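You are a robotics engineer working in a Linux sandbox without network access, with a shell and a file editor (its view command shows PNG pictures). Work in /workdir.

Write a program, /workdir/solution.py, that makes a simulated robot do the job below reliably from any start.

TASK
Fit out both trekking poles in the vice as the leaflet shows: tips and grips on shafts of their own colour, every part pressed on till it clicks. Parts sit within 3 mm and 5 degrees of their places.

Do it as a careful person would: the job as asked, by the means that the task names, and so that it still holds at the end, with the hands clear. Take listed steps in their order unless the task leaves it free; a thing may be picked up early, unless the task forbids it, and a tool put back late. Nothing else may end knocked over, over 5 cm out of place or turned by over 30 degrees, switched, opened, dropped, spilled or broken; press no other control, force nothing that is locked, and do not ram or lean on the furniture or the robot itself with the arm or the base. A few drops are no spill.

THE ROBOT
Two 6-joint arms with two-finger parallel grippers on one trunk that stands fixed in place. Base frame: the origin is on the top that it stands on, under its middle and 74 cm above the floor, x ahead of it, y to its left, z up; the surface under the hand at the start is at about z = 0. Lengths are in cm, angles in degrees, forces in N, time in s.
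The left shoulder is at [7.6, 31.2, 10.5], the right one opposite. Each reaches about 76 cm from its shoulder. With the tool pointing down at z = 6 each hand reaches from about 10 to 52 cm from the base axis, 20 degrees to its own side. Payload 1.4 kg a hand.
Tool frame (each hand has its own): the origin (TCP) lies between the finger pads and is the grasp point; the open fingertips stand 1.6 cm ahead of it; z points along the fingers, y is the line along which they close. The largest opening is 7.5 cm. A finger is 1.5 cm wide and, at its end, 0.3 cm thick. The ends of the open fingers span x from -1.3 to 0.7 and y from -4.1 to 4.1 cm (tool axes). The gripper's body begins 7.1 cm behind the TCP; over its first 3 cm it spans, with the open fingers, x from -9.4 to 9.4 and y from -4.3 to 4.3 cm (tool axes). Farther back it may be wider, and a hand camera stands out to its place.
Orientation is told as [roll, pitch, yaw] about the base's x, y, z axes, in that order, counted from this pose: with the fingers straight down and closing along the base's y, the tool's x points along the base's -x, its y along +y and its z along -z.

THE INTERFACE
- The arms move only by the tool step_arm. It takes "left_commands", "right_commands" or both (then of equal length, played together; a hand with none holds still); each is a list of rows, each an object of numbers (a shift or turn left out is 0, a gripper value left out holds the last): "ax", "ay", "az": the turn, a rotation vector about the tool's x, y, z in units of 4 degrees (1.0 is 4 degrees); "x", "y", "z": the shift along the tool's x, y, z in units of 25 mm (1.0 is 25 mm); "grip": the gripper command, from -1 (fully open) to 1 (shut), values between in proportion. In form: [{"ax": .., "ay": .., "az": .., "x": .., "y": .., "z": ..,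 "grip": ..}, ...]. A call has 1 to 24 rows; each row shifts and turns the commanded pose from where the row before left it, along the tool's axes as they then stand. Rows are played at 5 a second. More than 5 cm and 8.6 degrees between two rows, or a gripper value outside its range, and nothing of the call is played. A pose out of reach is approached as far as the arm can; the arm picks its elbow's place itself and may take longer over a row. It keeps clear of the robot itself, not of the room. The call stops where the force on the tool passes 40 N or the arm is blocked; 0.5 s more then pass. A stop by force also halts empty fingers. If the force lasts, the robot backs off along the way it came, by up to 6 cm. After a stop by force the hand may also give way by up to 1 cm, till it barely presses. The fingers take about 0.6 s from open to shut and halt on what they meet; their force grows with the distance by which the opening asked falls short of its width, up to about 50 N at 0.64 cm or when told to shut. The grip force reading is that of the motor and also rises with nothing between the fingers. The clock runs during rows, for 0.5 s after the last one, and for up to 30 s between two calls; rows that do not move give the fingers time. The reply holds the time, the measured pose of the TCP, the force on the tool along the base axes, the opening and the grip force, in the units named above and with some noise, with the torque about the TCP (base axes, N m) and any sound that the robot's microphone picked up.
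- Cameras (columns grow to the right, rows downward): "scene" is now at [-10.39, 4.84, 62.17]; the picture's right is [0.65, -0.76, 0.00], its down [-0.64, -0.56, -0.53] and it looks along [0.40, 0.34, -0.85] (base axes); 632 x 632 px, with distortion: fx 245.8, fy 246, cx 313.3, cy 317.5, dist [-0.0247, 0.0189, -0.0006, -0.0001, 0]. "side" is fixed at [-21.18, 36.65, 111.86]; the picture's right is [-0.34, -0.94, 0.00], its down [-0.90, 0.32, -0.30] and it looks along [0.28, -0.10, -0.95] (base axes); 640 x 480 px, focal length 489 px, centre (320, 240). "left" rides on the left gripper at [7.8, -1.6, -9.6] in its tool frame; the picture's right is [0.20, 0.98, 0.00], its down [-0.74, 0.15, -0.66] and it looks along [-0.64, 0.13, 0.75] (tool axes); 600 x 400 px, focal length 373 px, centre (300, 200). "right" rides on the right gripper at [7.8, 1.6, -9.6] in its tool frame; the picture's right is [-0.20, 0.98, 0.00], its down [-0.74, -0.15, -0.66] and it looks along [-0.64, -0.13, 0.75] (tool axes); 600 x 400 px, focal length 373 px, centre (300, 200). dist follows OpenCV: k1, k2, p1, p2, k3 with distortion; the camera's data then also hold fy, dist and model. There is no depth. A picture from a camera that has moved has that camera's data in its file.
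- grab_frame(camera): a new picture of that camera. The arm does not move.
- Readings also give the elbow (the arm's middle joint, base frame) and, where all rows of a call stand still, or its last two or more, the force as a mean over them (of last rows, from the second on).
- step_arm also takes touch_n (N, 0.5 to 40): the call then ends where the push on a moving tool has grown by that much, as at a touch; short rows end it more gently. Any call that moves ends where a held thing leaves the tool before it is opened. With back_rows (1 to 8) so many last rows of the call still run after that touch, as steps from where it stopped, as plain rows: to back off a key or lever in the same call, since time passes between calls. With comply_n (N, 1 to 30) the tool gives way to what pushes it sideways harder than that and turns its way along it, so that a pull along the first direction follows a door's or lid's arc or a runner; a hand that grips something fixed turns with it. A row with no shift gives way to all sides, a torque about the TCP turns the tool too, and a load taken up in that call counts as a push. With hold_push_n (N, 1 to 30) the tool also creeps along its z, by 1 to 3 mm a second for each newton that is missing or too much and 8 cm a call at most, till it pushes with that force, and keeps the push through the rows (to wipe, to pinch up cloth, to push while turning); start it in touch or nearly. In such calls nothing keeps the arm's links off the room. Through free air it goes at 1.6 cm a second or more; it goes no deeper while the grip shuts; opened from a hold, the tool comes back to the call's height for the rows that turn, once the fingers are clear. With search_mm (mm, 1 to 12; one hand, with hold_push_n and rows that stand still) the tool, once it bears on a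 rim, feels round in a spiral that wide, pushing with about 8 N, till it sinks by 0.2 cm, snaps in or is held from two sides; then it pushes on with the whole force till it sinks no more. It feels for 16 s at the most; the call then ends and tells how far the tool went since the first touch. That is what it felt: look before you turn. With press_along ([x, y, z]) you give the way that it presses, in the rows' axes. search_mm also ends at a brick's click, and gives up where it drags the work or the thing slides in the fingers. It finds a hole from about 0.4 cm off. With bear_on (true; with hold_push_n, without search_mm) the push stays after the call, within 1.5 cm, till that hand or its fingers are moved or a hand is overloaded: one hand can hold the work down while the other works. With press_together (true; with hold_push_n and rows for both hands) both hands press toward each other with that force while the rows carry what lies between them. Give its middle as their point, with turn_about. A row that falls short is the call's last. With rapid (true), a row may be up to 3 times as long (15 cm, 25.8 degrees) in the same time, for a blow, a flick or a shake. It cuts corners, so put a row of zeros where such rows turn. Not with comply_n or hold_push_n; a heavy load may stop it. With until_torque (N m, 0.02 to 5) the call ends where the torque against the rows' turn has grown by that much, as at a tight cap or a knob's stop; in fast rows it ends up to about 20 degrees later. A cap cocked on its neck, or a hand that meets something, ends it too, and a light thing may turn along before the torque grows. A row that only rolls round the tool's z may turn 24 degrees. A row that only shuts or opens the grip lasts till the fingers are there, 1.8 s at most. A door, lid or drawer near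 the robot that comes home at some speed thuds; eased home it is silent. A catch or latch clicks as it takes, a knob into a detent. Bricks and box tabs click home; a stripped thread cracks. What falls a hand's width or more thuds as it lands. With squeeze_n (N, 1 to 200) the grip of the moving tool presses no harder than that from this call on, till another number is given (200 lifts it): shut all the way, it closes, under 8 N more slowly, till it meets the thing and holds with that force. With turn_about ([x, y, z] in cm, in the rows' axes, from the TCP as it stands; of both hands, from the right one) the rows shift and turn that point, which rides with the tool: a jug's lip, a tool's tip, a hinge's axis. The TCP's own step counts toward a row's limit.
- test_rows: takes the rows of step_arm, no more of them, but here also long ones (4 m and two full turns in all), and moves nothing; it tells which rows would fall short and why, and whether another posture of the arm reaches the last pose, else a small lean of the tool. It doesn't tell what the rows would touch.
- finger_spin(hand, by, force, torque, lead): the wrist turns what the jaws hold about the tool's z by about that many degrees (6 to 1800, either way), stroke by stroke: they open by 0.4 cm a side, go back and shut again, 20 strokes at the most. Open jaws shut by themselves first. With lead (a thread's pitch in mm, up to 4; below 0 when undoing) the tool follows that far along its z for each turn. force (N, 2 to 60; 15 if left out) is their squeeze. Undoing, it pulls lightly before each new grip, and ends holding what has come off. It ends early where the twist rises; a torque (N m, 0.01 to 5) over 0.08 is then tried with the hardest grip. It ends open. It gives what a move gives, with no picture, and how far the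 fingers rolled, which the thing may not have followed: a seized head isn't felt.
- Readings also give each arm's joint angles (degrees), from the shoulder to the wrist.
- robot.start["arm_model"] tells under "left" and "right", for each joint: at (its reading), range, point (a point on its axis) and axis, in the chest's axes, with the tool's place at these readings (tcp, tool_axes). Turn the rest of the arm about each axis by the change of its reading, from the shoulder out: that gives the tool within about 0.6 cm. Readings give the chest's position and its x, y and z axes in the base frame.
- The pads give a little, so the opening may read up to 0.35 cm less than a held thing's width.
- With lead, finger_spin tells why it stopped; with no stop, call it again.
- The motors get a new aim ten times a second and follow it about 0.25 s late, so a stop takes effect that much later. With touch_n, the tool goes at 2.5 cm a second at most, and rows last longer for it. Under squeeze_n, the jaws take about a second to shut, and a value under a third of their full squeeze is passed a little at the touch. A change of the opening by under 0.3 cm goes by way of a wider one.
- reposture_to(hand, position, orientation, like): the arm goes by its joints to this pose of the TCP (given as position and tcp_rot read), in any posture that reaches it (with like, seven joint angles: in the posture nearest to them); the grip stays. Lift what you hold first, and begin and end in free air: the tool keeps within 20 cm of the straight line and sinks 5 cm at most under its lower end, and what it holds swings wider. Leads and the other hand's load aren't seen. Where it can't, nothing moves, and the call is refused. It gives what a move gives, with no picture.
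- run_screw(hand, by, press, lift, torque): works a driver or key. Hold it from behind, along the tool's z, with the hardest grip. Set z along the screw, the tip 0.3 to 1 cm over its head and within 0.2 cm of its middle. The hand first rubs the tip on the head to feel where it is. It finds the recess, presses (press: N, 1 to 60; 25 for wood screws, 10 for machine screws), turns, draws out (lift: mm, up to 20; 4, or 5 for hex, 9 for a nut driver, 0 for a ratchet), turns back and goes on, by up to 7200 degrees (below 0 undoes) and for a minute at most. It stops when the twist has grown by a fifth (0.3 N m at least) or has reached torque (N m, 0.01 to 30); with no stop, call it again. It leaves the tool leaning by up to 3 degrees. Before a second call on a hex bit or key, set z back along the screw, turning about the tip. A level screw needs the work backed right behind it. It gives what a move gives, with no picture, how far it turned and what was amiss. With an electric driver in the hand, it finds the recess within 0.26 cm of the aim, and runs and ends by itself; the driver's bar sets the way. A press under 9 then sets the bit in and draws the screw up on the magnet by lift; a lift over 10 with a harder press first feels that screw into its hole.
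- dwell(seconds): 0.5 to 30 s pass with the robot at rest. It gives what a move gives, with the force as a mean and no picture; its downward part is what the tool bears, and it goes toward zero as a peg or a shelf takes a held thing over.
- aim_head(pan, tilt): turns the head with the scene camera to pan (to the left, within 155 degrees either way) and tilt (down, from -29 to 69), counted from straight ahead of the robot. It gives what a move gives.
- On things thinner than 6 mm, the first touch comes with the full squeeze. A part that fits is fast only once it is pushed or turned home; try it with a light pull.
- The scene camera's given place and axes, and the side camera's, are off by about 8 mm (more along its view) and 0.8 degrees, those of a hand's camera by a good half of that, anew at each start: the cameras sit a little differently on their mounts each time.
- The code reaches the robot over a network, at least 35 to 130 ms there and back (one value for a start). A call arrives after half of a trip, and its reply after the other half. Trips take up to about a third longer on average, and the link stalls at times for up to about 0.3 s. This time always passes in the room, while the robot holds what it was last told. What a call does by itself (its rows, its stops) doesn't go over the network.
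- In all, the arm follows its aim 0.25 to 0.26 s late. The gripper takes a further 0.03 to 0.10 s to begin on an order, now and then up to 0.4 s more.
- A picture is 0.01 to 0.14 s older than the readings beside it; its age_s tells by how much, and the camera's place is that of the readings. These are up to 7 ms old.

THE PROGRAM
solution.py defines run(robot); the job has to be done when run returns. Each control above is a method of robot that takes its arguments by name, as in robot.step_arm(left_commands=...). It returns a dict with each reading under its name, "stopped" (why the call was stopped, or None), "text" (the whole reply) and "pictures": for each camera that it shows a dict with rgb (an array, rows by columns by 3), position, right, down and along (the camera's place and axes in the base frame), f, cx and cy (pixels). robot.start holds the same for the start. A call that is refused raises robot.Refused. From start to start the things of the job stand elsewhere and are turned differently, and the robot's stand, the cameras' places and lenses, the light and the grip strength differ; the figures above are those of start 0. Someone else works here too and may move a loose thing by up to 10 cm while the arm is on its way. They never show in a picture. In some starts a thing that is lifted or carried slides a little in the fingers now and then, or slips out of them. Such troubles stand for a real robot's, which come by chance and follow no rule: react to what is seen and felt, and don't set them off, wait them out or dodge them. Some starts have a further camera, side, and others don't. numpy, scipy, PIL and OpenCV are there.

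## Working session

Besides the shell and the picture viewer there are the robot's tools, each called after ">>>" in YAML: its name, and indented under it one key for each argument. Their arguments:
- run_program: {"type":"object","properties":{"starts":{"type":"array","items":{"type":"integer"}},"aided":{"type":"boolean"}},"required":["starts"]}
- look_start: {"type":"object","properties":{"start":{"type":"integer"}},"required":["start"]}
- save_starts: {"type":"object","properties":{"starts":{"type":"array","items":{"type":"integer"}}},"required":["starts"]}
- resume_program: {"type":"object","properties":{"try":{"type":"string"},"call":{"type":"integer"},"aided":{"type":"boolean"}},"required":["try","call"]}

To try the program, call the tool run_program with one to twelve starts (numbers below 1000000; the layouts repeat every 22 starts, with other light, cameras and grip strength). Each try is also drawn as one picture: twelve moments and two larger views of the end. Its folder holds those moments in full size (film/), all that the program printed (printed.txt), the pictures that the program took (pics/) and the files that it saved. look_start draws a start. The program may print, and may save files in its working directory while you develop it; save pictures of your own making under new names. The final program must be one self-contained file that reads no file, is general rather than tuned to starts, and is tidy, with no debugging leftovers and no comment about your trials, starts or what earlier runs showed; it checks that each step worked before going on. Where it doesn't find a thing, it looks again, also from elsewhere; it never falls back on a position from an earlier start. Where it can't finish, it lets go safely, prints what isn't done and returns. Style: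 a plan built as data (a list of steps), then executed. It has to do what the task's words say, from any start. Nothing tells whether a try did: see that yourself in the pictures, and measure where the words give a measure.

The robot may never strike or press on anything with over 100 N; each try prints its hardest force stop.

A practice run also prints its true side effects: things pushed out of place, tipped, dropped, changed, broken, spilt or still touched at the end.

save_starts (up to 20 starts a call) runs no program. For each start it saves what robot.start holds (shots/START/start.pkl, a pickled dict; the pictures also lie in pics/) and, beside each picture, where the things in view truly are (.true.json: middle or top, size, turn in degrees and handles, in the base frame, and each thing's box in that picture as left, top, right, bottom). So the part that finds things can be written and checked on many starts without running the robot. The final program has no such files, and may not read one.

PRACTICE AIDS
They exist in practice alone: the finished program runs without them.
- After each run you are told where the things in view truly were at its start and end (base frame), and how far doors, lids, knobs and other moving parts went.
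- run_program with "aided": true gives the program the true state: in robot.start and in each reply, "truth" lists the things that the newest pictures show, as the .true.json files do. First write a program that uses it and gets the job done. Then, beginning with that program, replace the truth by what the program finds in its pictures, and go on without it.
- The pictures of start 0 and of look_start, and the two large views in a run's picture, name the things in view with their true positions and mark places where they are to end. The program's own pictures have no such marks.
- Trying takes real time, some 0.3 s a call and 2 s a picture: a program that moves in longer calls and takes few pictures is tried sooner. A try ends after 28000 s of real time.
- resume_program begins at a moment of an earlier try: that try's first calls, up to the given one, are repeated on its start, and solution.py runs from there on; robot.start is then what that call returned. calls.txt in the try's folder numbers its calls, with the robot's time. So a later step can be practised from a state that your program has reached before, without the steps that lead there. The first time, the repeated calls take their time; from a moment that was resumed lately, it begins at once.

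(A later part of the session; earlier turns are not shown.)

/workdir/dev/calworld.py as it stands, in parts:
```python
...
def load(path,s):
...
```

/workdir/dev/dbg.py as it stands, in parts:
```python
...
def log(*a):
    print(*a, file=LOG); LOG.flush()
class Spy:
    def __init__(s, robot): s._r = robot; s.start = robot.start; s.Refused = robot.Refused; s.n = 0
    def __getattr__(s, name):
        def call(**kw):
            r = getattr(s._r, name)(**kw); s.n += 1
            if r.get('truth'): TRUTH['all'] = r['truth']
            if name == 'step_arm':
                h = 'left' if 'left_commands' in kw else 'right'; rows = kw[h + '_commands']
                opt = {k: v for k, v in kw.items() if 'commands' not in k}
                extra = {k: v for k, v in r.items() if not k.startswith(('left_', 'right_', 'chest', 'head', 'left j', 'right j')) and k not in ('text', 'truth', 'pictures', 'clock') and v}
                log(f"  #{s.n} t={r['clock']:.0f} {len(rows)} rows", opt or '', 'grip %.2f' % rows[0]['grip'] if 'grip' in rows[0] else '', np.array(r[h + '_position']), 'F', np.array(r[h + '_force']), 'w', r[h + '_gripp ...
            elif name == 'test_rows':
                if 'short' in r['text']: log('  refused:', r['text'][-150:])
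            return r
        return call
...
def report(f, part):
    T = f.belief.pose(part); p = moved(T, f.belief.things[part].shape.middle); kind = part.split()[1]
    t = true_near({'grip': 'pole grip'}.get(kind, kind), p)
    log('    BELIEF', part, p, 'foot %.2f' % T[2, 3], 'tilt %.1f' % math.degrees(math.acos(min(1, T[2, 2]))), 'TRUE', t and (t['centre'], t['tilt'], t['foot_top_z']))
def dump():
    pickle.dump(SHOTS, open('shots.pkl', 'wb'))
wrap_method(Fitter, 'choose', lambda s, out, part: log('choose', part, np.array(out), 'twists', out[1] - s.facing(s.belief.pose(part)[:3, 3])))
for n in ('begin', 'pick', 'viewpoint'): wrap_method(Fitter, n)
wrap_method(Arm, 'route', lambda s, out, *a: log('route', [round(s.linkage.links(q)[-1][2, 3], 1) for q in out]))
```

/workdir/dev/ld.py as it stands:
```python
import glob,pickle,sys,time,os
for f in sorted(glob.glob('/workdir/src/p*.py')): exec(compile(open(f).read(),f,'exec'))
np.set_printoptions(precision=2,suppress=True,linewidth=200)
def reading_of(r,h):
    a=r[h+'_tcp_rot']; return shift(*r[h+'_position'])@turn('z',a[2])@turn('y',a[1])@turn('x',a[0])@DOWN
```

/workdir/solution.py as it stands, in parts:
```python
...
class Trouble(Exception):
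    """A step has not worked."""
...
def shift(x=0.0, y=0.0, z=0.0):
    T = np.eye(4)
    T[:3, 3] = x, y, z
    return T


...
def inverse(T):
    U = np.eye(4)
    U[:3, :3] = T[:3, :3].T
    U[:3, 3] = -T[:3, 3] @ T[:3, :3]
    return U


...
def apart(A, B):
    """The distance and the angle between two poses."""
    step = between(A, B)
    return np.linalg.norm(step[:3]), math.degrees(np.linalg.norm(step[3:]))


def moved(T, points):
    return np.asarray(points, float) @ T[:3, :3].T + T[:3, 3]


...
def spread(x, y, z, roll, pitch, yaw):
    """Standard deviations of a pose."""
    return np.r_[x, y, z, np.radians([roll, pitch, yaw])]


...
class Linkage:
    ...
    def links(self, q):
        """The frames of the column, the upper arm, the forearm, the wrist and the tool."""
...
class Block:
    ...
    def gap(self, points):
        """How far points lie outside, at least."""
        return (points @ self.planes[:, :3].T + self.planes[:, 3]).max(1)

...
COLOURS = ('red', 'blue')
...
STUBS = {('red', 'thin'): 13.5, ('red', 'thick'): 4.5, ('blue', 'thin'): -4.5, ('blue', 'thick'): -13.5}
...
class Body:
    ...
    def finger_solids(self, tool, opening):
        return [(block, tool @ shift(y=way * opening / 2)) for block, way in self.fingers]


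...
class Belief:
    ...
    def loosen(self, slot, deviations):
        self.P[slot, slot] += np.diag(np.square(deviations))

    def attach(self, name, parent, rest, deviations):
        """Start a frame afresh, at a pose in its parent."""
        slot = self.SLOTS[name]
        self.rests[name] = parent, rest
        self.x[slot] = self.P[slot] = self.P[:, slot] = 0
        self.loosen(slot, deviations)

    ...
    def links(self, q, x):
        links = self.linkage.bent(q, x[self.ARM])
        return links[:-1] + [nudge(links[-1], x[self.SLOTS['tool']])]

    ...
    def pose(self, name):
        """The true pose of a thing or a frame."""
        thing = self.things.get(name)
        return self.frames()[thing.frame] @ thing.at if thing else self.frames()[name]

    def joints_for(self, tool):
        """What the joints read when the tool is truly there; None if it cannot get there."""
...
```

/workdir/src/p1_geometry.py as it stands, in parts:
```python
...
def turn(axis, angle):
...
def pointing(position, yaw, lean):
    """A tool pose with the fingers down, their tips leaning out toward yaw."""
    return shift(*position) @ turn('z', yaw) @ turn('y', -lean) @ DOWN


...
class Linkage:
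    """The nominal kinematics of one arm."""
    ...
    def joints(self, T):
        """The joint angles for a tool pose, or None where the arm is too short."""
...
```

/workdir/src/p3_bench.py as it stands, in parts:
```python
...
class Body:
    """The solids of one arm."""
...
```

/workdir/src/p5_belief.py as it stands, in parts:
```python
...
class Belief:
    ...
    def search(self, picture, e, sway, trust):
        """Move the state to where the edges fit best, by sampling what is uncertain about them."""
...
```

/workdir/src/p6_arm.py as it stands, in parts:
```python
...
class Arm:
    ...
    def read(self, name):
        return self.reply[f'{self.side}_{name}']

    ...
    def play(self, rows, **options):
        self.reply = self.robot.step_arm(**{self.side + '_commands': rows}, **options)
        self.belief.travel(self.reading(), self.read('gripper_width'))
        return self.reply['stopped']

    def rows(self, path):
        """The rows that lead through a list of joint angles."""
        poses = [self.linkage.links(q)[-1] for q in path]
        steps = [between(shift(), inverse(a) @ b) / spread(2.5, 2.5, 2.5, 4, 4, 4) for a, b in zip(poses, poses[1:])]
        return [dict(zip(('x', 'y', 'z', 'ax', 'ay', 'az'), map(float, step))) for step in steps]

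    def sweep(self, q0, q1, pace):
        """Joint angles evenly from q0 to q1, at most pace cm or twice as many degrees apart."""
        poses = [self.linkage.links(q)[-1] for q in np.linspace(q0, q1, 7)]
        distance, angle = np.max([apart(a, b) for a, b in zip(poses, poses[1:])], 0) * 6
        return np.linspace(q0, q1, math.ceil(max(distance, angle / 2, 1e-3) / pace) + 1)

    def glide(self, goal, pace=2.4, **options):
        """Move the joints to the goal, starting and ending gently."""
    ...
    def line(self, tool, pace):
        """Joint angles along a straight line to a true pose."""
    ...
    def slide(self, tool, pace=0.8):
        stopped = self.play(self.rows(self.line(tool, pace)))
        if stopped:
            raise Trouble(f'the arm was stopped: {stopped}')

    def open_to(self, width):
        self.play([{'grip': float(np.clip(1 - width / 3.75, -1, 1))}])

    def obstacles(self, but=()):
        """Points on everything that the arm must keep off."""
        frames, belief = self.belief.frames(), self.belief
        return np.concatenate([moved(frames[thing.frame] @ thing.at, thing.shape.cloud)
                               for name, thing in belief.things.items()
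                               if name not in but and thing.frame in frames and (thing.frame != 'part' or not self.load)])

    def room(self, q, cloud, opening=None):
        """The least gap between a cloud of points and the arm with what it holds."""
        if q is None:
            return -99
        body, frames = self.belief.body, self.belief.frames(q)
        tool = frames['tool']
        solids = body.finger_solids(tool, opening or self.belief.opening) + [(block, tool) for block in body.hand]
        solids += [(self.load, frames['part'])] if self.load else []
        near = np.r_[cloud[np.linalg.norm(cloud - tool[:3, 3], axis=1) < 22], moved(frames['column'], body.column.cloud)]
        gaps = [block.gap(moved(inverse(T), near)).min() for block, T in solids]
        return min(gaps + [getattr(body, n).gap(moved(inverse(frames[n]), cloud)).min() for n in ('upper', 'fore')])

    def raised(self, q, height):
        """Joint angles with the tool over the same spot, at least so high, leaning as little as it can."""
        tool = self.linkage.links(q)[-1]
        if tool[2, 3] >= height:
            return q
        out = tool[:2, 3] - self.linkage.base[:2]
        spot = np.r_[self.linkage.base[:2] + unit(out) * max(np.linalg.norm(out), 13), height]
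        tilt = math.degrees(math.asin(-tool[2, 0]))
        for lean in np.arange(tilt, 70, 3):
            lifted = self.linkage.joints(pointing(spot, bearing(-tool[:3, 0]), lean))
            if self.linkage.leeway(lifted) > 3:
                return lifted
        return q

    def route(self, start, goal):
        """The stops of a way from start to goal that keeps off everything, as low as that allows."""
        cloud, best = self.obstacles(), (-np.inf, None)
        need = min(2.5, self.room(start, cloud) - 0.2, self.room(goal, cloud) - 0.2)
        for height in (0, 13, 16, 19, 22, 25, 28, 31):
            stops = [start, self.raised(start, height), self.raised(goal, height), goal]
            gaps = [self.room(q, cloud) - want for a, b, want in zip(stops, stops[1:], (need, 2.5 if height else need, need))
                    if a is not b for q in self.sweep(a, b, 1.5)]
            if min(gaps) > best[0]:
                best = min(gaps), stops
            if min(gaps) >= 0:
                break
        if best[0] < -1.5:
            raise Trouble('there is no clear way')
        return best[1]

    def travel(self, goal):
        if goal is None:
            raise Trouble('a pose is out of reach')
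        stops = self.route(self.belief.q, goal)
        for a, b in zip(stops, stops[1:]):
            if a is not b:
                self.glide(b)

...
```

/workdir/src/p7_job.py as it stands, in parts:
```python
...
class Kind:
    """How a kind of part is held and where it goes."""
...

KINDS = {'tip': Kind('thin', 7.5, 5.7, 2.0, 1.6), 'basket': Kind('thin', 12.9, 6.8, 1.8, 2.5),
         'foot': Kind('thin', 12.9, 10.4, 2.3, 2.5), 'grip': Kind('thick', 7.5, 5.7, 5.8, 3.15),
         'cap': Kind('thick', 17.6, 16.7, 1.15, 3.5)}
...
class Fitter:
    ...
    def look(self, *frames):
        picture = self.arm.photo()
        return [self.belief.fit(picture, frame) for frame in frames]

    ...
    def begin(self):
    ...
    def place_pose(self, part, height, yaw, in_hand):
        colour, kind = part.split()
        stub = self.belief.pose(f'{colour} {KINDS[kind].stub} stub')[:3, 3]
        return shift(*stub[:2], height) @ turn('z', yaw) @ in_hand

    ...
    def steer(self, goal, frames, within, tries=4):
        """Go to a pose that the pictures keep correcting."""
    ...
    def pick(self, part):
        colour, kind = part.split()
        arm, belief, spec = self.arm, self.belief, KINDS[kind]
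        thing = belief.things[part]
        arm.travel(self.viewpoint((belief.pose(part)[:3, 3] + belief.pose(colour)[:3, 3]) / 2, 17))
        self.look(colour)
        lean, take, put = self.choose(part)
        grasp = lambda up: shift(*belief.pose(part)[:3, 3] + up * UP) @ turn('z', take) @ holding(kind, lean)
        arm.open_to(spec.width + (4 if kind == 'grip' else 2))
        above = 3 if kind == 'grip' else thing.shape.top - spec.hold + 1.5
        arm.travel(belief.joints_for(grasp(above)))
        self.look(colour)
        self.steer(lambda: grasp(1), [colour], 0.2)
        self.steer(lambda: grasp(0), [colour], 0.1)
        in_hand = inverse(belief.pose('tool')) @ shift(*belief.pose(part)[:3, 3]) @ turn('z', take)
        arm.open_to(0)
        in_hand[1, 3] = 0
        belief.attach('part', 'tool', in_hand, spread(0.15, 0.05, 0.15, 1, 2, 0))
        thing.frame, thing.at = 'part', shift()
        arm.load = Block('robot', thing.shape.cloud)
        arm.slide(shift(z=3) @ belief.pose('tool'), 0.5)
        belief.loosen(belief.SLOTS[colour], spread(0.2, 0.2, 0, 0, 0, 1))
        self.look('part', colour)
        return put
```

View /workdir/dev/m0.png

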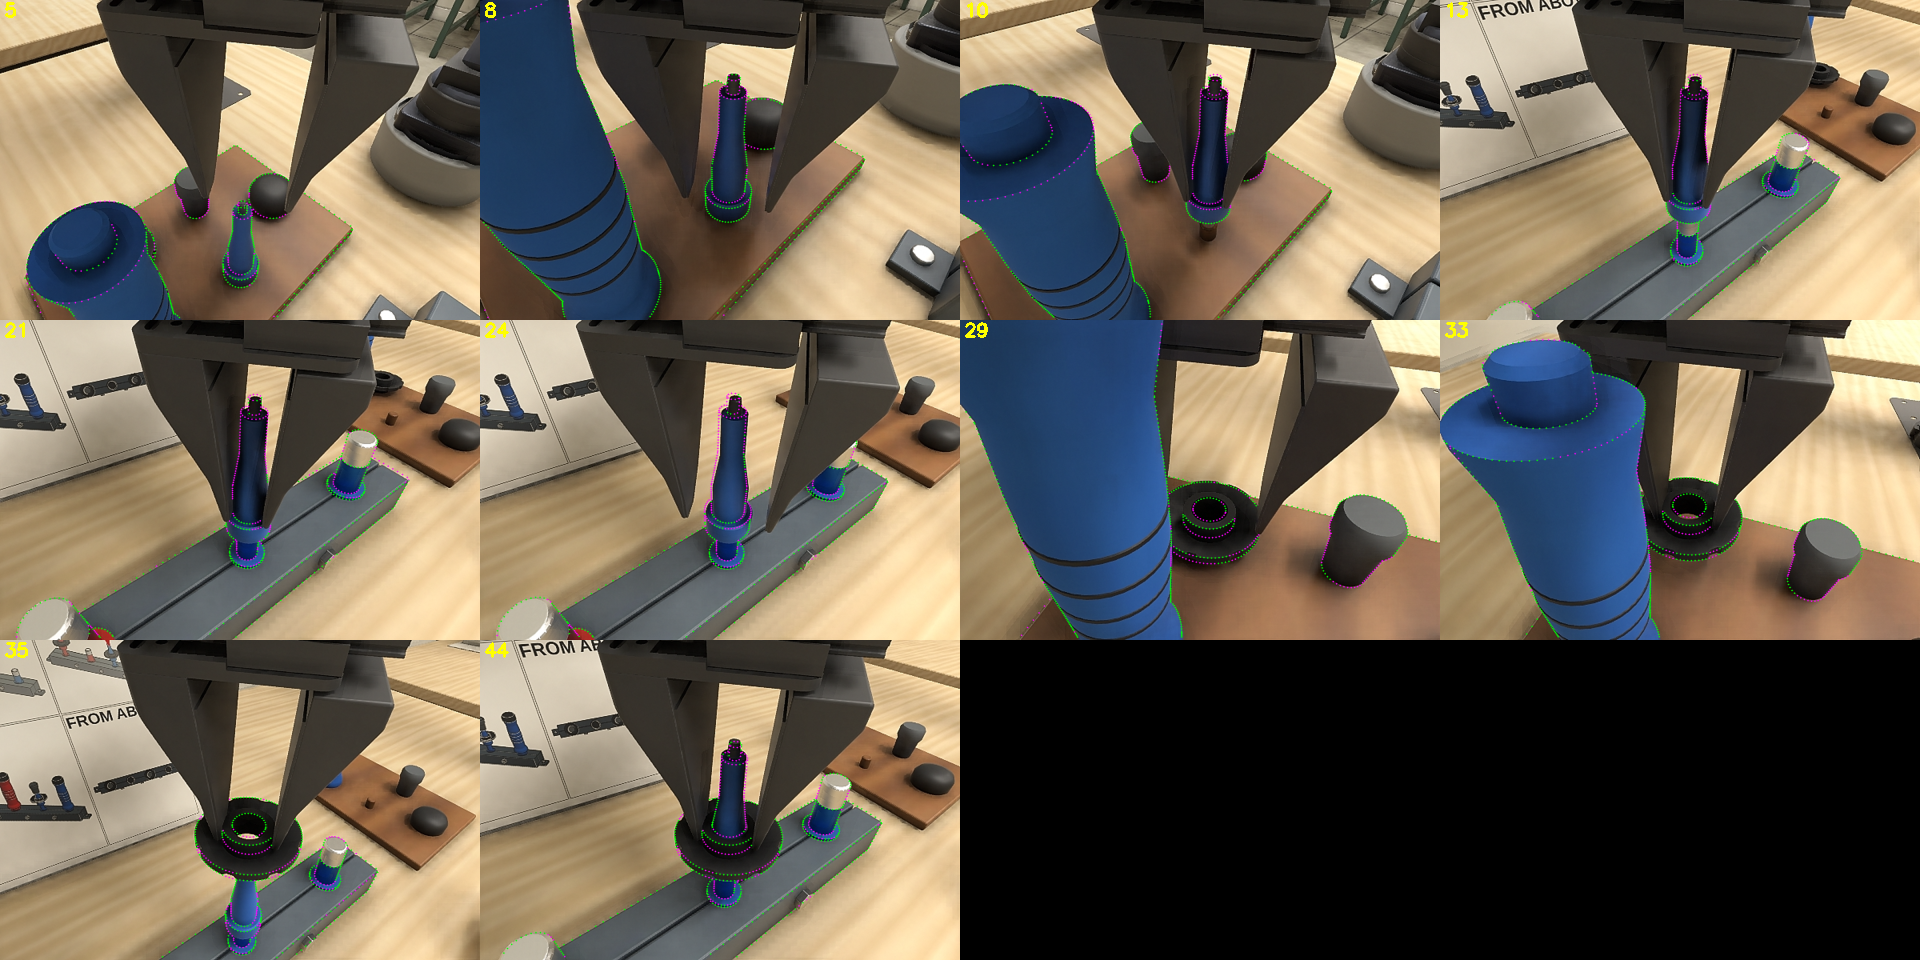

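```bash
cd /workdir; python3 - <<'E'
import re
s=open('src/p6_arm.py').read()
a=s.index('    def room('); b=s.index('    def raised(')
s=s[:a]+'''    def room(self, q, cloud, opening=None):
        """The least gap between a cloud of points and the arm with what it holds."""
        if q is None:
            return -99
        body, frames = self.belief.body, self.belief.frames(q)
        tool = frames['tool']
        hand = body.finger_solids(tool, opening or self.belief.opening) + [(block, tool) for block in body.hand]
        hand += [(self.load, frames['part'])] if self.load else []
        near = np.r_[cloud[np.linalg.norm(cloud - tool[:3, 3], axis=1) < 22], moved(frames['column'], body.column.cloud)]
        gaps = [block.gap(moved(inverse(T), near)).min() for block, T in hand]
        return min(gaps + [getattr(body, n).gap(moved(inverse(frames[n]), cloud)).min() for n in ('upper', 'fore')])

'''+s[b:]
a=s.index('    def route('); b=s.index('    def travel(')
s=s[:a]+'''    def route(self, start, goal):
        """The stops of a way from start to goal that keeps off everything, as low as that allows."""
        cloud, best = self.obstacles(), (-np.inf, None)
        ends = [(self.linkage.links(q)[-1], self.room(q, cloud)) for q in (start, goal)]

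        def spare(q):
            tool = self.linkage.links(q)[-1]
            return self.room(q, cloud) - min([2.5] + [room - 0.3 + 0.08 * apart(end, tool)[0] for end, room in ends])

        for height in (0, 10, 13, 16, 19, 22, 25, 28, 31):
            stops = [start, self.raised(start, height), self.raised(goal, height), goal]
            least = min(spare(q) for a, b in zip(stops, stops[1:]) if a is not b for q in self.sweep(a, b, 1.5))
            if least > best[0] + 0.1:
                best = least, stops
            if least >= 0:
                break
        if best[0] < -1.5:
            raise Trouble('there is no clear way')
        return best[1]

'''+s[b:]
open('src/p6_arm.py','w').write(s)
s=open('src/p7_job.py').read()
a=s.index('KINDS = {'); b=s.index('PAD =')
s=s[:a]+'''KINDS = {'tip': Kind('thin', 7.5, 5.8, 2.05, 1.6), 'basket': Kind('thin', 13.0, 6.95, 1.2, 5.0),
         'foot': Kind('thin', 13.0, 10.55, 2.3, 2.5), 'grip': Kind('thick', 7.5, 4.5, 5.8, 3.15),
         'cap': Kind('thick', 16.4, 15.5, 1.15, 3.5)}
PLAN = [f'{colour} {kind}' for kind in KINDS for colour in COLOURS]
'''+s[b:]
s=s.replace("self.steer(lambda: grasp(0), [colour], 0.1)","self.steer(lambda: grasp(0), [colour], 0.15)")
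s+='''
    def place(self, part, yaw):
        arm, belief, spec = self.arm, self.belief, KINDS[part.split()[1]]
        goal = lambda z: self.place_pose(part, z, yaw, inverse(belief.pose('part')) @ belief.pose('tool'))
        arm.travel(belief.joints_for(goal(spec.entry + 1.5)))
        belief.loosen(belief.SLOTS['part'], spread(0.2, 0.02, 0.2, 0.5, 3, 0))
        self.look('part', 'vice')
        self.steer(lambda: goal(spec.entry + 0.4), ['part', 'vice'], 0.1)
        if spec.entry > spec.seat + 4:
            self.steer(lambda: goal(spec.seat + 3), ['part', 'vice'], 0.1)
        self.press(goal, spec)
        arm.open_to(spec.width + 2)
        thing = belief.things[part]
        belief.attach('part', 'vice', inverse(belief.pose('vice')) @ belief.pose('part'), spread(0.1, 0.1, 0.3, 1, 1, 0))
        arm.load = None
        self.look('vice', 'part')
        arm.slide(shift(z=1.5) @ belief.pose('tool'))
        self.look('vice', 'part')
        thing.frame, thing.at = 'vice', shift(0, STUBS[part.split()[0], spec.stub], spec.seat)

    def press(self, goal, spec):
        arm = self.arm
        arm.play(arm.rows(arm.line(goal(spec.seat + 0.3), 0.2)), touch_n=12)
        for _ in range(12):
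            if 'snap' in str(arm.reply.get('heard')):
                return
            if arm.read('force')[2] > 30:
                break
            arm.play(arm.rows(arm.line(shift(z=-0.2) @ self.belief.pose('tool'), 0.1)))
        raise Trouble('it did not click')
'''
open('src/p7_job.py','w').write(s)
s=open('dev/dbg.py').read()
s=s.replace("for n in ('begin', 'pick', 'viewpoint')","for n in ('begin', 'pick', 'place', 'press')")
s=s.replace("[round(s.linkage.links(q)[-1][2, 3], 1) for q in out]","np.array([s.linkage.links(q)[-1][2, 3] for q in out])")
s=s.replace("            if r.get('truth'): TRUTH['all'] = r['truth']\n","            if r.get('truth'): watch(r['truth'], s.n)\n")
s=s.replace("class Spy:",'''SEEN = {}
def watch(truth, n):
    TRUTH['all'] = truth
    for t in truth:
        if 'board' in t['name'] or 'leaflet' in t['name']:
            old = SEEN.get(t['name']); new = np.r_[t['centre'][:2], t['yaw']]
            if old is not None and np.abs((new - old) * [1, 1, .2]).max() > 0.35: log('MOVED', t['name'], old, new, 'call', n)
            if old is None or np.abs((new - old) * [1, 1, .2]).max() > 0.35: SEEN[t['name']] = new
class Spy:''')
open('dev/dbg.py','w').write(s)
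E
cat > dev/y2.py <<'E'

def run(robot):
    robot = Spy(robot)
    try:
        f = Fitter(robot); arm, B = f.arm, f.belief
        f.begin()
        for part in PLAN:
            yaw = f.pick(part); report(f, part)
            if arm.read('gripper_width') < KINDS[part.split()[1]].width - 0.6: raise Trouble('empty')
            f.place(part, yaw); report(f, part)
        arm.glide(arm.raised(B.q, 24))
    except Trouble as t:
        print('trouble', part, t); f.look('part'); report(f, part)
    finally:
        dump()
E
cat src/p*.py dev/dbg.py dev/y2.py > solution.py
```

```text
(no output)
```

>>> run_program:
  starts: [0,1,3,14]
  aided: true

```text
start 0: the program crashed; ended at 253 s after 156 calls; force stops 0; side effects: none; picture: runs/012_start0/film.png
truly, at the start (base frame, cm): red pole tip middle [8.2, 52.4, 4.6], turned -105.0 degrees; mud basket middle [15.0, 56.8, 1.8], turned -105.0 degrees; rubber foot middle [8.8, 58.4, 2.8], turned -105.0 degrees; red pole grip middle [14.4, 50.7, 7.0], turned -105.0 degrees; grip cap middle [3.2, 56.3, 2.0], turned -105.0 degrees; blue pole tip middle [17.2, -1.8, 4.6], turned -70.0 degrees; mud basket middle [24.4, -5.6, 1.8], turned -70.0 degrees; rubber foot middle [18.3, -7.8, 2.8], turned -70.0 degrees; blue pole grip middle [23.3, 0.4, 7.0], turned -70.0 degrees; grip cap middle [12.6, -6.1, 2.0], turned -70.0 degrees; leaflet middle [37.2, 34.2, 13.3], turned -86.0 degrees; left peg board middle [9.9, 55.0, 1.3], turned -105.0 degrees; right peg board middle [19.2, -4.3, 1.3], turned -70.0 degrees
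truly, at the end (base frame, cm): red pole tip middle [16.1, 36.4, 9.4], turned 173.0 degrees; mud basket middle [16.0, 36.5, 7.8], turned -173.0 degrees; rubber foot middle [8.8, 58.4, 2.8], turned -105.0 degrees; red pole grip middle [14.4, 50.7, 7.0], turned -105.0 degrees; grip cap middle [3.2, 56.3, 2.0], turned -105.0 degrees; blue pole tip middle [16.0, 18.5, 9.4], turned -43.0 degrees; mud basket middle [16.0, 18.5, 7.8], turned -86.0 degrees; rubber foot middle [18.3, -7.8, 2.8], turned -70.0 degrees; blue pole grip middle [23.3, 0.4, 7.0], turned -70.0 degrees; grip cap middle [12.6, -6.1, 2.0], turned -70.0 degrees; right peg board middle [19.2, -4.3, 1.3], turned -70.0 degrees; leaflet middle [37.2, 34.2, 13.3], turned -86.0 degrees; left peg board middle [9.9, 55.0, 1.3], turned -105.0 degrees
trouble red foot there is no place to look from
Traceback (most recent call last):
  File "solution.py", line 1085, in run
    yaw = f.pick(part); report(f, part)
  File "solution.py", line 1040, in new
    try: out = old(self, *a, **k)
               ~~~^^^^^^^^^^^^^^^
  File "solution.py", line 955, in pick
    arm.travel(self.viewpoint((belief.pose(part)[:3, 3] + belief.pose(colour)[:3, 3]) / 2, 17))
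               ~~~~~~~~~~~~~~^^^^^^^^^^^^^^^^^^^^^^^^^^^^^^^^^^^^^^^^^^^^^^^^^^^^^^^^^^^^^^^^^
  File "solution.py", line 880, in viewpoint
    raise Trouble('there is no place to look from')
<run_path>.Trouble: there is no place to look from

During handling of the above exception, another exception occurred:

Traceback (most recent call last):
  File "solution.py", line 1090, in run
    print('trouble', part, t); f.look('part'); report(f, part)
                               ~~~~~~^^^^^^^^
  File "solution.py", line 862, in look
    return [self.belief.fit(picture, frame) for frame in frames]
            ~~~~~~~~~~~~~~~^^^^^^^^^^^^^^^^
  File "solution.py", line 1048, in fit
    f0 = self.frames(); m = _fit(self, picture, frame, *a, **k); f1 = self.frames()
                            ~~~~^^^^^^^^^^^^^^^^^^^^^^^^^^^^^^^
  File "solution.py", line 663, in fit
    e = self.edges(picture, frame)
  File "solution.py", line 626, in edges
    e = picture.outline(frames['camera'], list(solids.values()), [list(solids).index(n) for n in names])
  File "solution.py", line 436, in outline
    e['uv'] = self.project(camera, e['point'])
                                   ~^^^^^^^^^
KeyError: 'point'

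start 1: the program crashed; ended at 7 s after 2 calls; force stops 0; side effects: none; picture: runs/012_start1/film.png
truly, at the start (base frame, cm): red pole tip middle [17.3, 8.9, 4.6], turned -86.0 degrees; mud basket middle [22.4, 15.3, 1.8], turned -86.0 degrees; rubber foot middle [16.0, 14.8, 2.8], turned -86.0 degrees; red pole grip middle [23.8, 9.3, 7.0], turned -86.0 degrees; grip cap middle [11.4, 11.0, 2.0], turned -86.0 degrees; blue pole tip middle [23.5, -44.0, 4.6], turned -90.0 degrees; mud basket middle [29.0, -50.0, 1.8], turned -90.0 degrees; rubber foot middle [22.5, -50.0, 2.8], turned -90.0 degrees; blue pole grip middle [30.0, -44.0, 7.0], turned -90.0 degrees; grip cap middle [17.7, -46.5, 2.0], turned -90.0 degrees; right peg board middle [24.5, -47.0, 1.3], turned -90.0 degrees; left peg board middle [18.1, 12.0, 1.3], turned -86.0 degrees; leaflet middle [43.9, -7.2, 13.3], turned -83.0 degrees
truly, at the end (base frame, cm): red pole tip middle [17.3, 8.9, 4.6], turned -86.0 degrees; mud basket middle [22.4, 15.3, 1.8], turned -86.0 degrees; rubber foot middle [16.0, 14.8, 2.8], turned -86.0 degrees; red pole grip middle [23.8, 9.3, 7.0], turned -86.0 degrees; grip cap middle [11.4, 11.0, 2.0], turned -86.0 degrees; blue pole tip middle [23.5, -44.0, 4.6], turned -90.0 degrees; mud basket middle [29.0, -50.0, 1.8], turned -90.0 degrees; rubber foot middle [22.5, -50.0, 2.8], turned -90.0 degrees; blue pole grip middle [30.0, -44.0, 7.0], turned -90.0 degrees; grip cap middle [17.7, -46.5, 2.0], turned -90.0 degrees; right peg board middle [24.5, -47.0, 1.3], turned -90.0 degrees; left peg board middle [18.1, 12.0, 1.3], turned -86.0 degrees; leaflet middle [43.9, -7.2, 13.3], turned -83.0 degrees
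Traceback (most recent call last):
  File "solution.py", line 1083, in run
    f.begin()
    ~~~~~~~^^
  File "solution.py", line 1040, in new
    try: out = old(self, *a, **k)
               ~~~^^^^^^^^^^^^^^^
  File "solution.py", line 890, in begin
    arm.travel(self.viewpoint(moved(vice, (0, along, 4)), 13))
               ~~~~~~~~~~~~~~^^^^^^^^^^^^^^^^^^^^^^^^^^^^^^^^
  File "solution.py", line 880, in viewpoint
    raise Trouble('there is no place to look from')
<run_path>.Trouble: there is no place to look from

During handling of the above exception, another exception occurred:

Traceback (most recent call last):
  File "solution.py", line 1090, in run
    print('trouble', part, t); f.look('part'); report(f, part)
                     ^^^^
UnboundLocalError: cannot access local variable 'part' where it is not associated with a value

start 3: the program crashed; ended at 5 s after 2 calls; force stops 0; side effects: none; picture: runs/012_start3/film.png
truly, at the start (base frame, cm): red pole tip middle [18.3, 13.1, 4.6], turned -83.0 degrees; mud basket middle [23.1, 19.7, 1.8], turned -83.0 degrees; rubber foot middle [16.6, 18.9, 2.8], turned -83.0 degrees; red pole grip middle [24.8, 13.8, 7.0], turned -83.0 degrees; grip cap middle [12.3, 14.9, 2.0], turned -83.0 degrees; blue pole tip middle [10.8, -45.4, 4.6], turned -89.0 degrees; mud basket middle [16.5, -51.2, 1.8], turned -89.0 degrees; rubber foot middle [10.0, -51.4, 2.8], turned -89.0 degrees; blue pole grip middle [17.3, -45.2, 7.0], turned -89.0 degrees; grip cap middle [5.1, -48.0, 2.0], turned -89.0 degrees; leaflet middle [39.8, -29.0, 13.3], turned -107.0 degrees; left peg board middle [19.0, 16.2, 1.3], turned -83.0 degrees; right peg board middle [11.9, -48.3, 1.3], turned -89.0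 degrees
truly, at the end (base frame, cm): red pole tip middle [18.3, 13.1, 4.6], turned -83.0 degrees; mud basket middle [23.1, 19.7, 1.8], turned -83.0 degrees; rubber foot middle [16.6, 18.9, 2.8], turned -83.0 degrees; red pole grip middle [24.8, 13.8, 7.0], turned -83.0 degrees; grip cap middle [12.3, 14.9, 2.0], turned -83.0 degrees; blue pole tip middle [10.8, -45.4, 4.6], turned -89.0 degrees; mud basket middle [16.5, -51.2, 1.8], turned -89.0 degrees; rubber foot middle [10.0, -51.4, 2.8], turned -89.0 degrees; blue pole grip middle [17.3, -45.2, 7.0], turned -89.0 degrees; grip cap middle [5.1, -48.0, 2.0], turned -89.0 degrees; leaflet middle [39.8, -29.0, 13.3], turned -107.0 degrees; left peg board middle [19.0, 16.2, 1.3], turned -83.0 degrees; right peg board middle [11.9, -48.3, 1.3], turned -89.0 degrees
Traceback (most recent call last):
  File "solution.py", line 1083, in run
    f.begin()
    ~~~~~~~^^
  File "solution.py", line 1040, in new
    try: out = old(self, *a, **k)
               ~~~^^^^^^^^^^^^^^^
  File "solution.py", line 890, in begin
    arm.travel(self.viewpoint(moved(vice, (0, along, 4)), 13))
               ~~~~~~~~~~~~~~^^^^^^^^^^^^^^^^^^^^^^^^^^^^^^^^
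  File "solution.py", line 880, in viewpoint
    raise Trouble('there is no place to look from')
<run_path>.Trouble: there is no place to look from

During handling of the above exception, another exception occurred:

Traceback (most recent call last):
  File "solution.py", line 1090, in run
    print('trouble', part, t); f.look('part'); report(f, part)
                     ^^^^
UnboundLocalError: cannot access local variable 'part' where it is not associated with a value

start 14: the program crashed; ended at 197 s after 124 calls; force stops 0; side effects: none; picture: runs/012_start14/film.png
truly, at the start (base frame, cm): red pole tip middle [17.6, 0.1, 4.6], turned -72.0 degrees; mud basket middle [21.0, 7.5, 1.8], turned -72.0 degrees; rubber foot middle [14.8, 5.5, 2.8], turned -72.0 degrees; red pole grip middle [23.8, 2.1, 7.0], turned -72.0 degrees; grip cap middle [11.3, 0.7, 2.0], turned -72.0 degrees; blue pole tip middle [3.4, -54.4, 4.6], turned -94.0 degrees; mud basket middle [8.4, -60.9, 1.8], turned -94.0 degrees; rubber foot middle [1.9, -60.4, 2.8], turned -94.0 degrees; blue pole grip middle [9.9, -54.9, 7.0], turned -94.0 degrees; grip cap middle [-2.6, -56.5, 2.0], turned -94.0 degrees; leaflet middle [42.3, -37.6, 13.3], turned -106.0 degrees; left peg board middle [17.6, 3.2, 1.3], turned -72.0 degrees; right peg board middle [4.2, -57.5, 1.3], turned -94.0 degrees
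truly, at the end (base frame, cm): red pole tip middle [16.0, -13.5, 9.4], turned -165.0 degrees; mud basket middle [16.0, -13.5, 7.8], turned -83.0 degrees; rubber foot middle [14.8, 5.5, 2.8], turned -72.0 degrees; red pole grip middle [23.8, 2.1, 7.0], turned -72.0 degrees; grip cap middle [11.3, 0.7, 2.0], turned -72.0 degrees; blue pole tip middle [16.1, -31.5, 9.4], turned 13.0 degrees; mud basket middle [8.4, -60.9, 1.8], turned -94.0 degrees; rubber foot middle [1.9, -60.4, 2.8], turned -94.0 degrees; blue pole grip middle [9.9, -54.9, 7.0], turned -94.0 degrees; grip cap middle [-2.6, -56.5, 2.0], turned -94.0 degrees; right peg board middle [4.2, -57.5, 1.3], turned -94.0 degrees; left peg board middle [17.6, 3.2, 1.3], turned -72.0 degrees; leaflet middle [42.3, -37.6, 13.3], turned -106.0 degrees
trouble blue basket the hand cannot get at it
Traceback (most recent call last):
  File "solution.py", line 1085, in run
    yaw = f.pick(part); report(f, part)
  File "solution.py", line 1040, in new
    try: out = old(self, *a, **k)
               ~~~^^^^^^^^^^^^^^^
  File "solution.py", line 957, in pick
    lean, take, put = self.choose(part)
                      ~~~~~~~~~~~^^^^^^
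  File "solution.py", line 1040, in new
    try: out = old(self, *a, **k)
               ~~~^^^^^^^^^^^^^^^
  File "solution.py", line 940, in choose
    raise Trouble('the hand cannot get at it')
<run_path>.Trouble: the hand cannot get at it

During handling of the above exception, another exception occurred:

Traceback (most recent call last):
  File "solution.py", line 1090, in run
    print('trouble', part, t); f.look('part'); report(f, part)
                               ~~~~~~^^^^^^^^
  File "solution.py", line 862, in look
    return [self.belief.fit(picture, frame) for frame in frames]
            ~~~~~~~~~~~~~~~^^^^^^^^^^^^^^^^
  File "solution.py", line 1048, in fit
    f0 = self.frames(); m = _fit(self, picture, frame, *a, **k); f1 = self.frames()
                            ~~~~^^^^^^^^^^^^^^^^^^^^^^^^^^^^^^^
  File "solution.py", line 663, in fit
    e = self.edges(picture, frame)
  File "solution.py", line 626, in edges
    e = picture.outline(frames['camera'], list(solids.values()), [list(solids).index(n) for n in names])
  File "solution.py", line 436, in outline
    e['uv'] = self.project(camera, e['point'])
                                   ~^^^^^^^^^
KeyError: 'point'
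```

```bash
cd /workdir; export OMP_NUM_THREADS=1; grep -E "refused|TROUBLE|choose" runs/012_start14/log.txt runs/012_start0/log.txt | cut -c1-200 | tail -12; cat > dev/t_self.py <<'E'
exec(open('dev/ld.py').read())
import re
out=pickle.load(open('runs/010_start0/self.pkl','rb'))
L=Linkage('left'); body=Body(1); T={}
for gv,az,z,lean,yaw,m in out:
    if not m: continue
    k=re.search(r'\(row (\d+): ([^;]*);',m); row=int(k.group(1))
    if row<=4 or 'body' not in k.group(2): continue
    r=18-(row-4.5)*.5
    tool=pointing(moved(shift(*L.base)@turn('z',az),(r,0,z)),az+yaw,lean); q=L.joints(tool); col,up=L.links(q)[:2]
    hand=body.finger_solids(tool,3.75*(1-gv))+[(b,tool) for b in body.hand]
    cloud=moved(col,body.column.cloud)
    g=[b.gap(moved(inverse(U),cloud)).min() for b,U in hand]
    T.setdefault((gv,az,lean,z),{})[yaw]=f'{min(g):4.1f}'+'ffffffrmsc'[int(np.argmin(g))]
Y=range(-90,91,15)
print(' '*22,' '.join(f'{y:4d} ' for y in Y))
for k in sorted(T):
    if k[2] in (0,10): print(f'{str(k):22s}',' '.join(T[k].get(y,'  -  ') for y in Y))
E
python3 dev/t_self.py
```

```text
runs/012_start14/log.txt:  refused:  cm and 0.0 degrees; no clear posture reaches the last pose from here; it does with the tool turned by [10.0, 11.0, -1.0] degrees about the base axes)
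runs/012_start14/log.txt:  refused: 5 cm and 0.0 degrees; no clear posture reaches the last pose from here; it does with the tool turned by [-14.0, 4.0, 0.0] degrees about the base axes)
runs/012_start14/log.txt:  refused:  cm and 0.0 degrees; no clear posture reaches the last pose from here; it does with the tool turned by [-4.0, 14.0, -1.0] degrees about the base axes)
runs/012_start14/log.txt:choose blue tip [   0.   -134.2   -28.08] twists -40.000000000000014
runs/012_start14/log.txt:choose red basket [ 0.   67.96 57.72] twists 0.0
runs/012_start14/log.txt:TROUBLE in choose the hand cannot get at it
runs/012_start14/log.txt:TROUBLE in pick the hand cannot get at it
runs/012_start0/log.txt:choose red tip [  0.   114.71  34.24] twists 30.0
runs/012_start0/log.txt:choose blue tip [   0.   -111.33  -79.03] twists -40.0
runs/012_start0/log.txt:choose red basket [ 10.   110.97  43.89] twists 40.0
runs/012_start0/log.txt:choose blue basket [  5.   -43.17 -58.88] twists 20.0
runs/012_start0/log.txt:TROUBLE in pick there is no place to look from
                        -90   -75   -60   -45   -30   -15     0    15    30    45    60    75    90 
(-1, 0, 0, 2.5)         2.2f  1.9f  1.7f  1.2c  1.3c  1.6c  2.2c  0.3c  0.7c  1.9f  1.7f  1.9f  2.1f
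(-1, 0, 0, 4)           2.3f  2.0f  1.8f  0.8c  1.1c  1.2c  1.7c  0.2c  0.5c  1.8f  1.7f  2.0f  2.3f
(-1, 0, 0, 7)           1.7f  1.7f  1.7f  2.0f  2.2c  2.2c  2.2c  2.2c  2.2r  2.0f  1.6f  1.7f  1.7f
(-1, 0, 0, 8.5)         1.7f  1.5f  1.8f  2.1r  3.7c  3.6s  3.6s   -    2.2r  2.1r  1.3f  1.5f  1.7f
(-1, 0, 0, 10)          1.3f  1.2f  1.7f  2.2f  2.9f  5.0s  4.9s   -    2.5f  2.2f  1.6f  1.3f  1.5f
(-1, 0, 0, 12)          2.1f  1.8f  1.5f  2.2f  2.9f  3.3f  3.5f   -    2.5f  1.9f  1.5f  1.8f  2.1f
(-1, 0, 10, 2.5)        2.2f  1.8f  1.7f  1.9c  1.5c   -     -    0.9c  2.0c  1.7f  1.7f  2.0f  2.4f
(-1, 0, 10, 4)          2.1f  2.2f  1.7f  1.2c  1.2c  1.4c  1.9c  0.8c  1.2c  1.8f  1.8f  2.1f  2.3f
(-1, 0, 10, 7)          1.7f  1.9f  1.6f  1.3c  1.0c  0.9c  0.9c  0.7c  1.3c  1.6f  1.7f  1.9f  1.7f
(-1, 0, 10, 8.5)        1.7f  1.2f  1.5f  1.7f  1.9c  1.8c  1.7c   -    1.8r  1.6f  1.0f  1.2f  1.7f
(-1, 0, 10, 10)         1.5f  1.2f  1.1f  1.7f  2.3f  2.9c  2.9c   -    1.9f  1.6f  1.1f  1.3f  1.5f
(-1, 0, 10, 12)         2.1f  1.6f  1.7f  1.7f  2.3f  4.3r  4.3r   -     -    1.7f  1.6f  1.6f  2.1f
(-1, 90, 0, 2.5)        4.5f  4.0f  3.8f  2.6c  1.3c  1.2c  1.7c  0.3c  2.5c  4.4f  3.8f  3.8f  4.5f
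(-1, 90, 0, 4)          4.1f  3.6f  3.5f  2.2c  1.1c  1.2c  1.2c  0.2c  2.5c  4.5f  3.5f  3.5f  4.1f
(-1, 90, 0, 7)          3.9f  3.4f  3.8f  2.9c  2.2c  2.2c  2.2c  2.2c  2.9c  4.5f  3.4f  3.4f  3.9f
(-1, 90, 0, 8.5)        1.7f  1.1f  1.4f  2.1r  3.7c  3.6s  3.6s   -    2.2r  1.8r  1.3f  1.5f  1.7f
(-1, 90, 0, 10)         1.3f  1.2f  1.3f  2.2f  2.9f  5.0s  4.9s   -    2.5f  1.9f  1.3f  1.2f  1.3f
(-1, 90, 0, 12)         1.6f  1.5f  1.5f  1.9f  2.4f  3.3f  3.5f   -    2.5f  1.9f  1.5f  1.5f  1.7f
(0.4, 0, 0, 2.5)        2.0r  1.6r  1.4c  1.2c  1.3c  1.6c  2.2c  0.3c  0.7c  1.8r  1.8r  2.1r  2.5r
(0.4, 0, 0, 4)          2.0r  1.6r  1.8c  0.8c  1.1c  1.2c  1.7c  0.2c  0.5c  1.8r  1.4r  2.1r  2.4f
(0.4, 0, 0, 7)          1.0r  0.8r  1.1r  2.1r  2.2c  2.2c  2.2c  2.2c  2.2r  1.4r  1.0r  1.2r  1.5r
(0.4, 0, 0, 8.5)        1.3f  1.1f  1.4f  1.7r  3.7c  3.6s  3.6s   -    2.2r  1.7f  1.5r  1.5f  1.7r
(0.4, 0, 0, 10)         1.3f  1.3f  1.1f  1.6f  2.9f  5.0s  4.9s   -     -    1.7f  1.2f  1.2f  1.3f
(0.4, 0, 0, 12)          -     -     -     -     -    3.3f  3.5f   -     -    1.8f  1.8f  2.0f   -  
(0.4, 90, 0, 2.5)       4.1f  3.8f  3.7r  1.9c  1.3c  1.2c  1.7c  0.3c  2.5c  4.0f  3.8f  4.2f  4.1f
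(0.4, 90, 0, 4)         3.8f  3.5f  3.4r  1.9c  1.1c  1.2c  1.2c  0.2c  2.5c  4.0f  3.5f  3.5f  3.8f
(0.4, 90, 0, 7)         4.0r  3.5r  3.1r  2.7c  2.2c  2.2c  2.2c  2.4c  2.9c  3.9r  3.3r  3.5r  4.0r
(0.4, 90, 0, 8.5)       1.3f  1.1f  1.4f  1.5f  3.7c  3.6s  3.6s   -     -    1.4f  1.5r  1.1f  1.4f
(0.4, 90, 0, 10)        1.3f  1.3f  1.1f  1.6f  2.9f  5.0s  4.9s   -     -    1.7f  1.2f  1.2f  1.3f
(0.4, 90, 0, 12)         -     -     -     -     -    3.3f  3.5f   -     -     -    1.8f   -     -  
```

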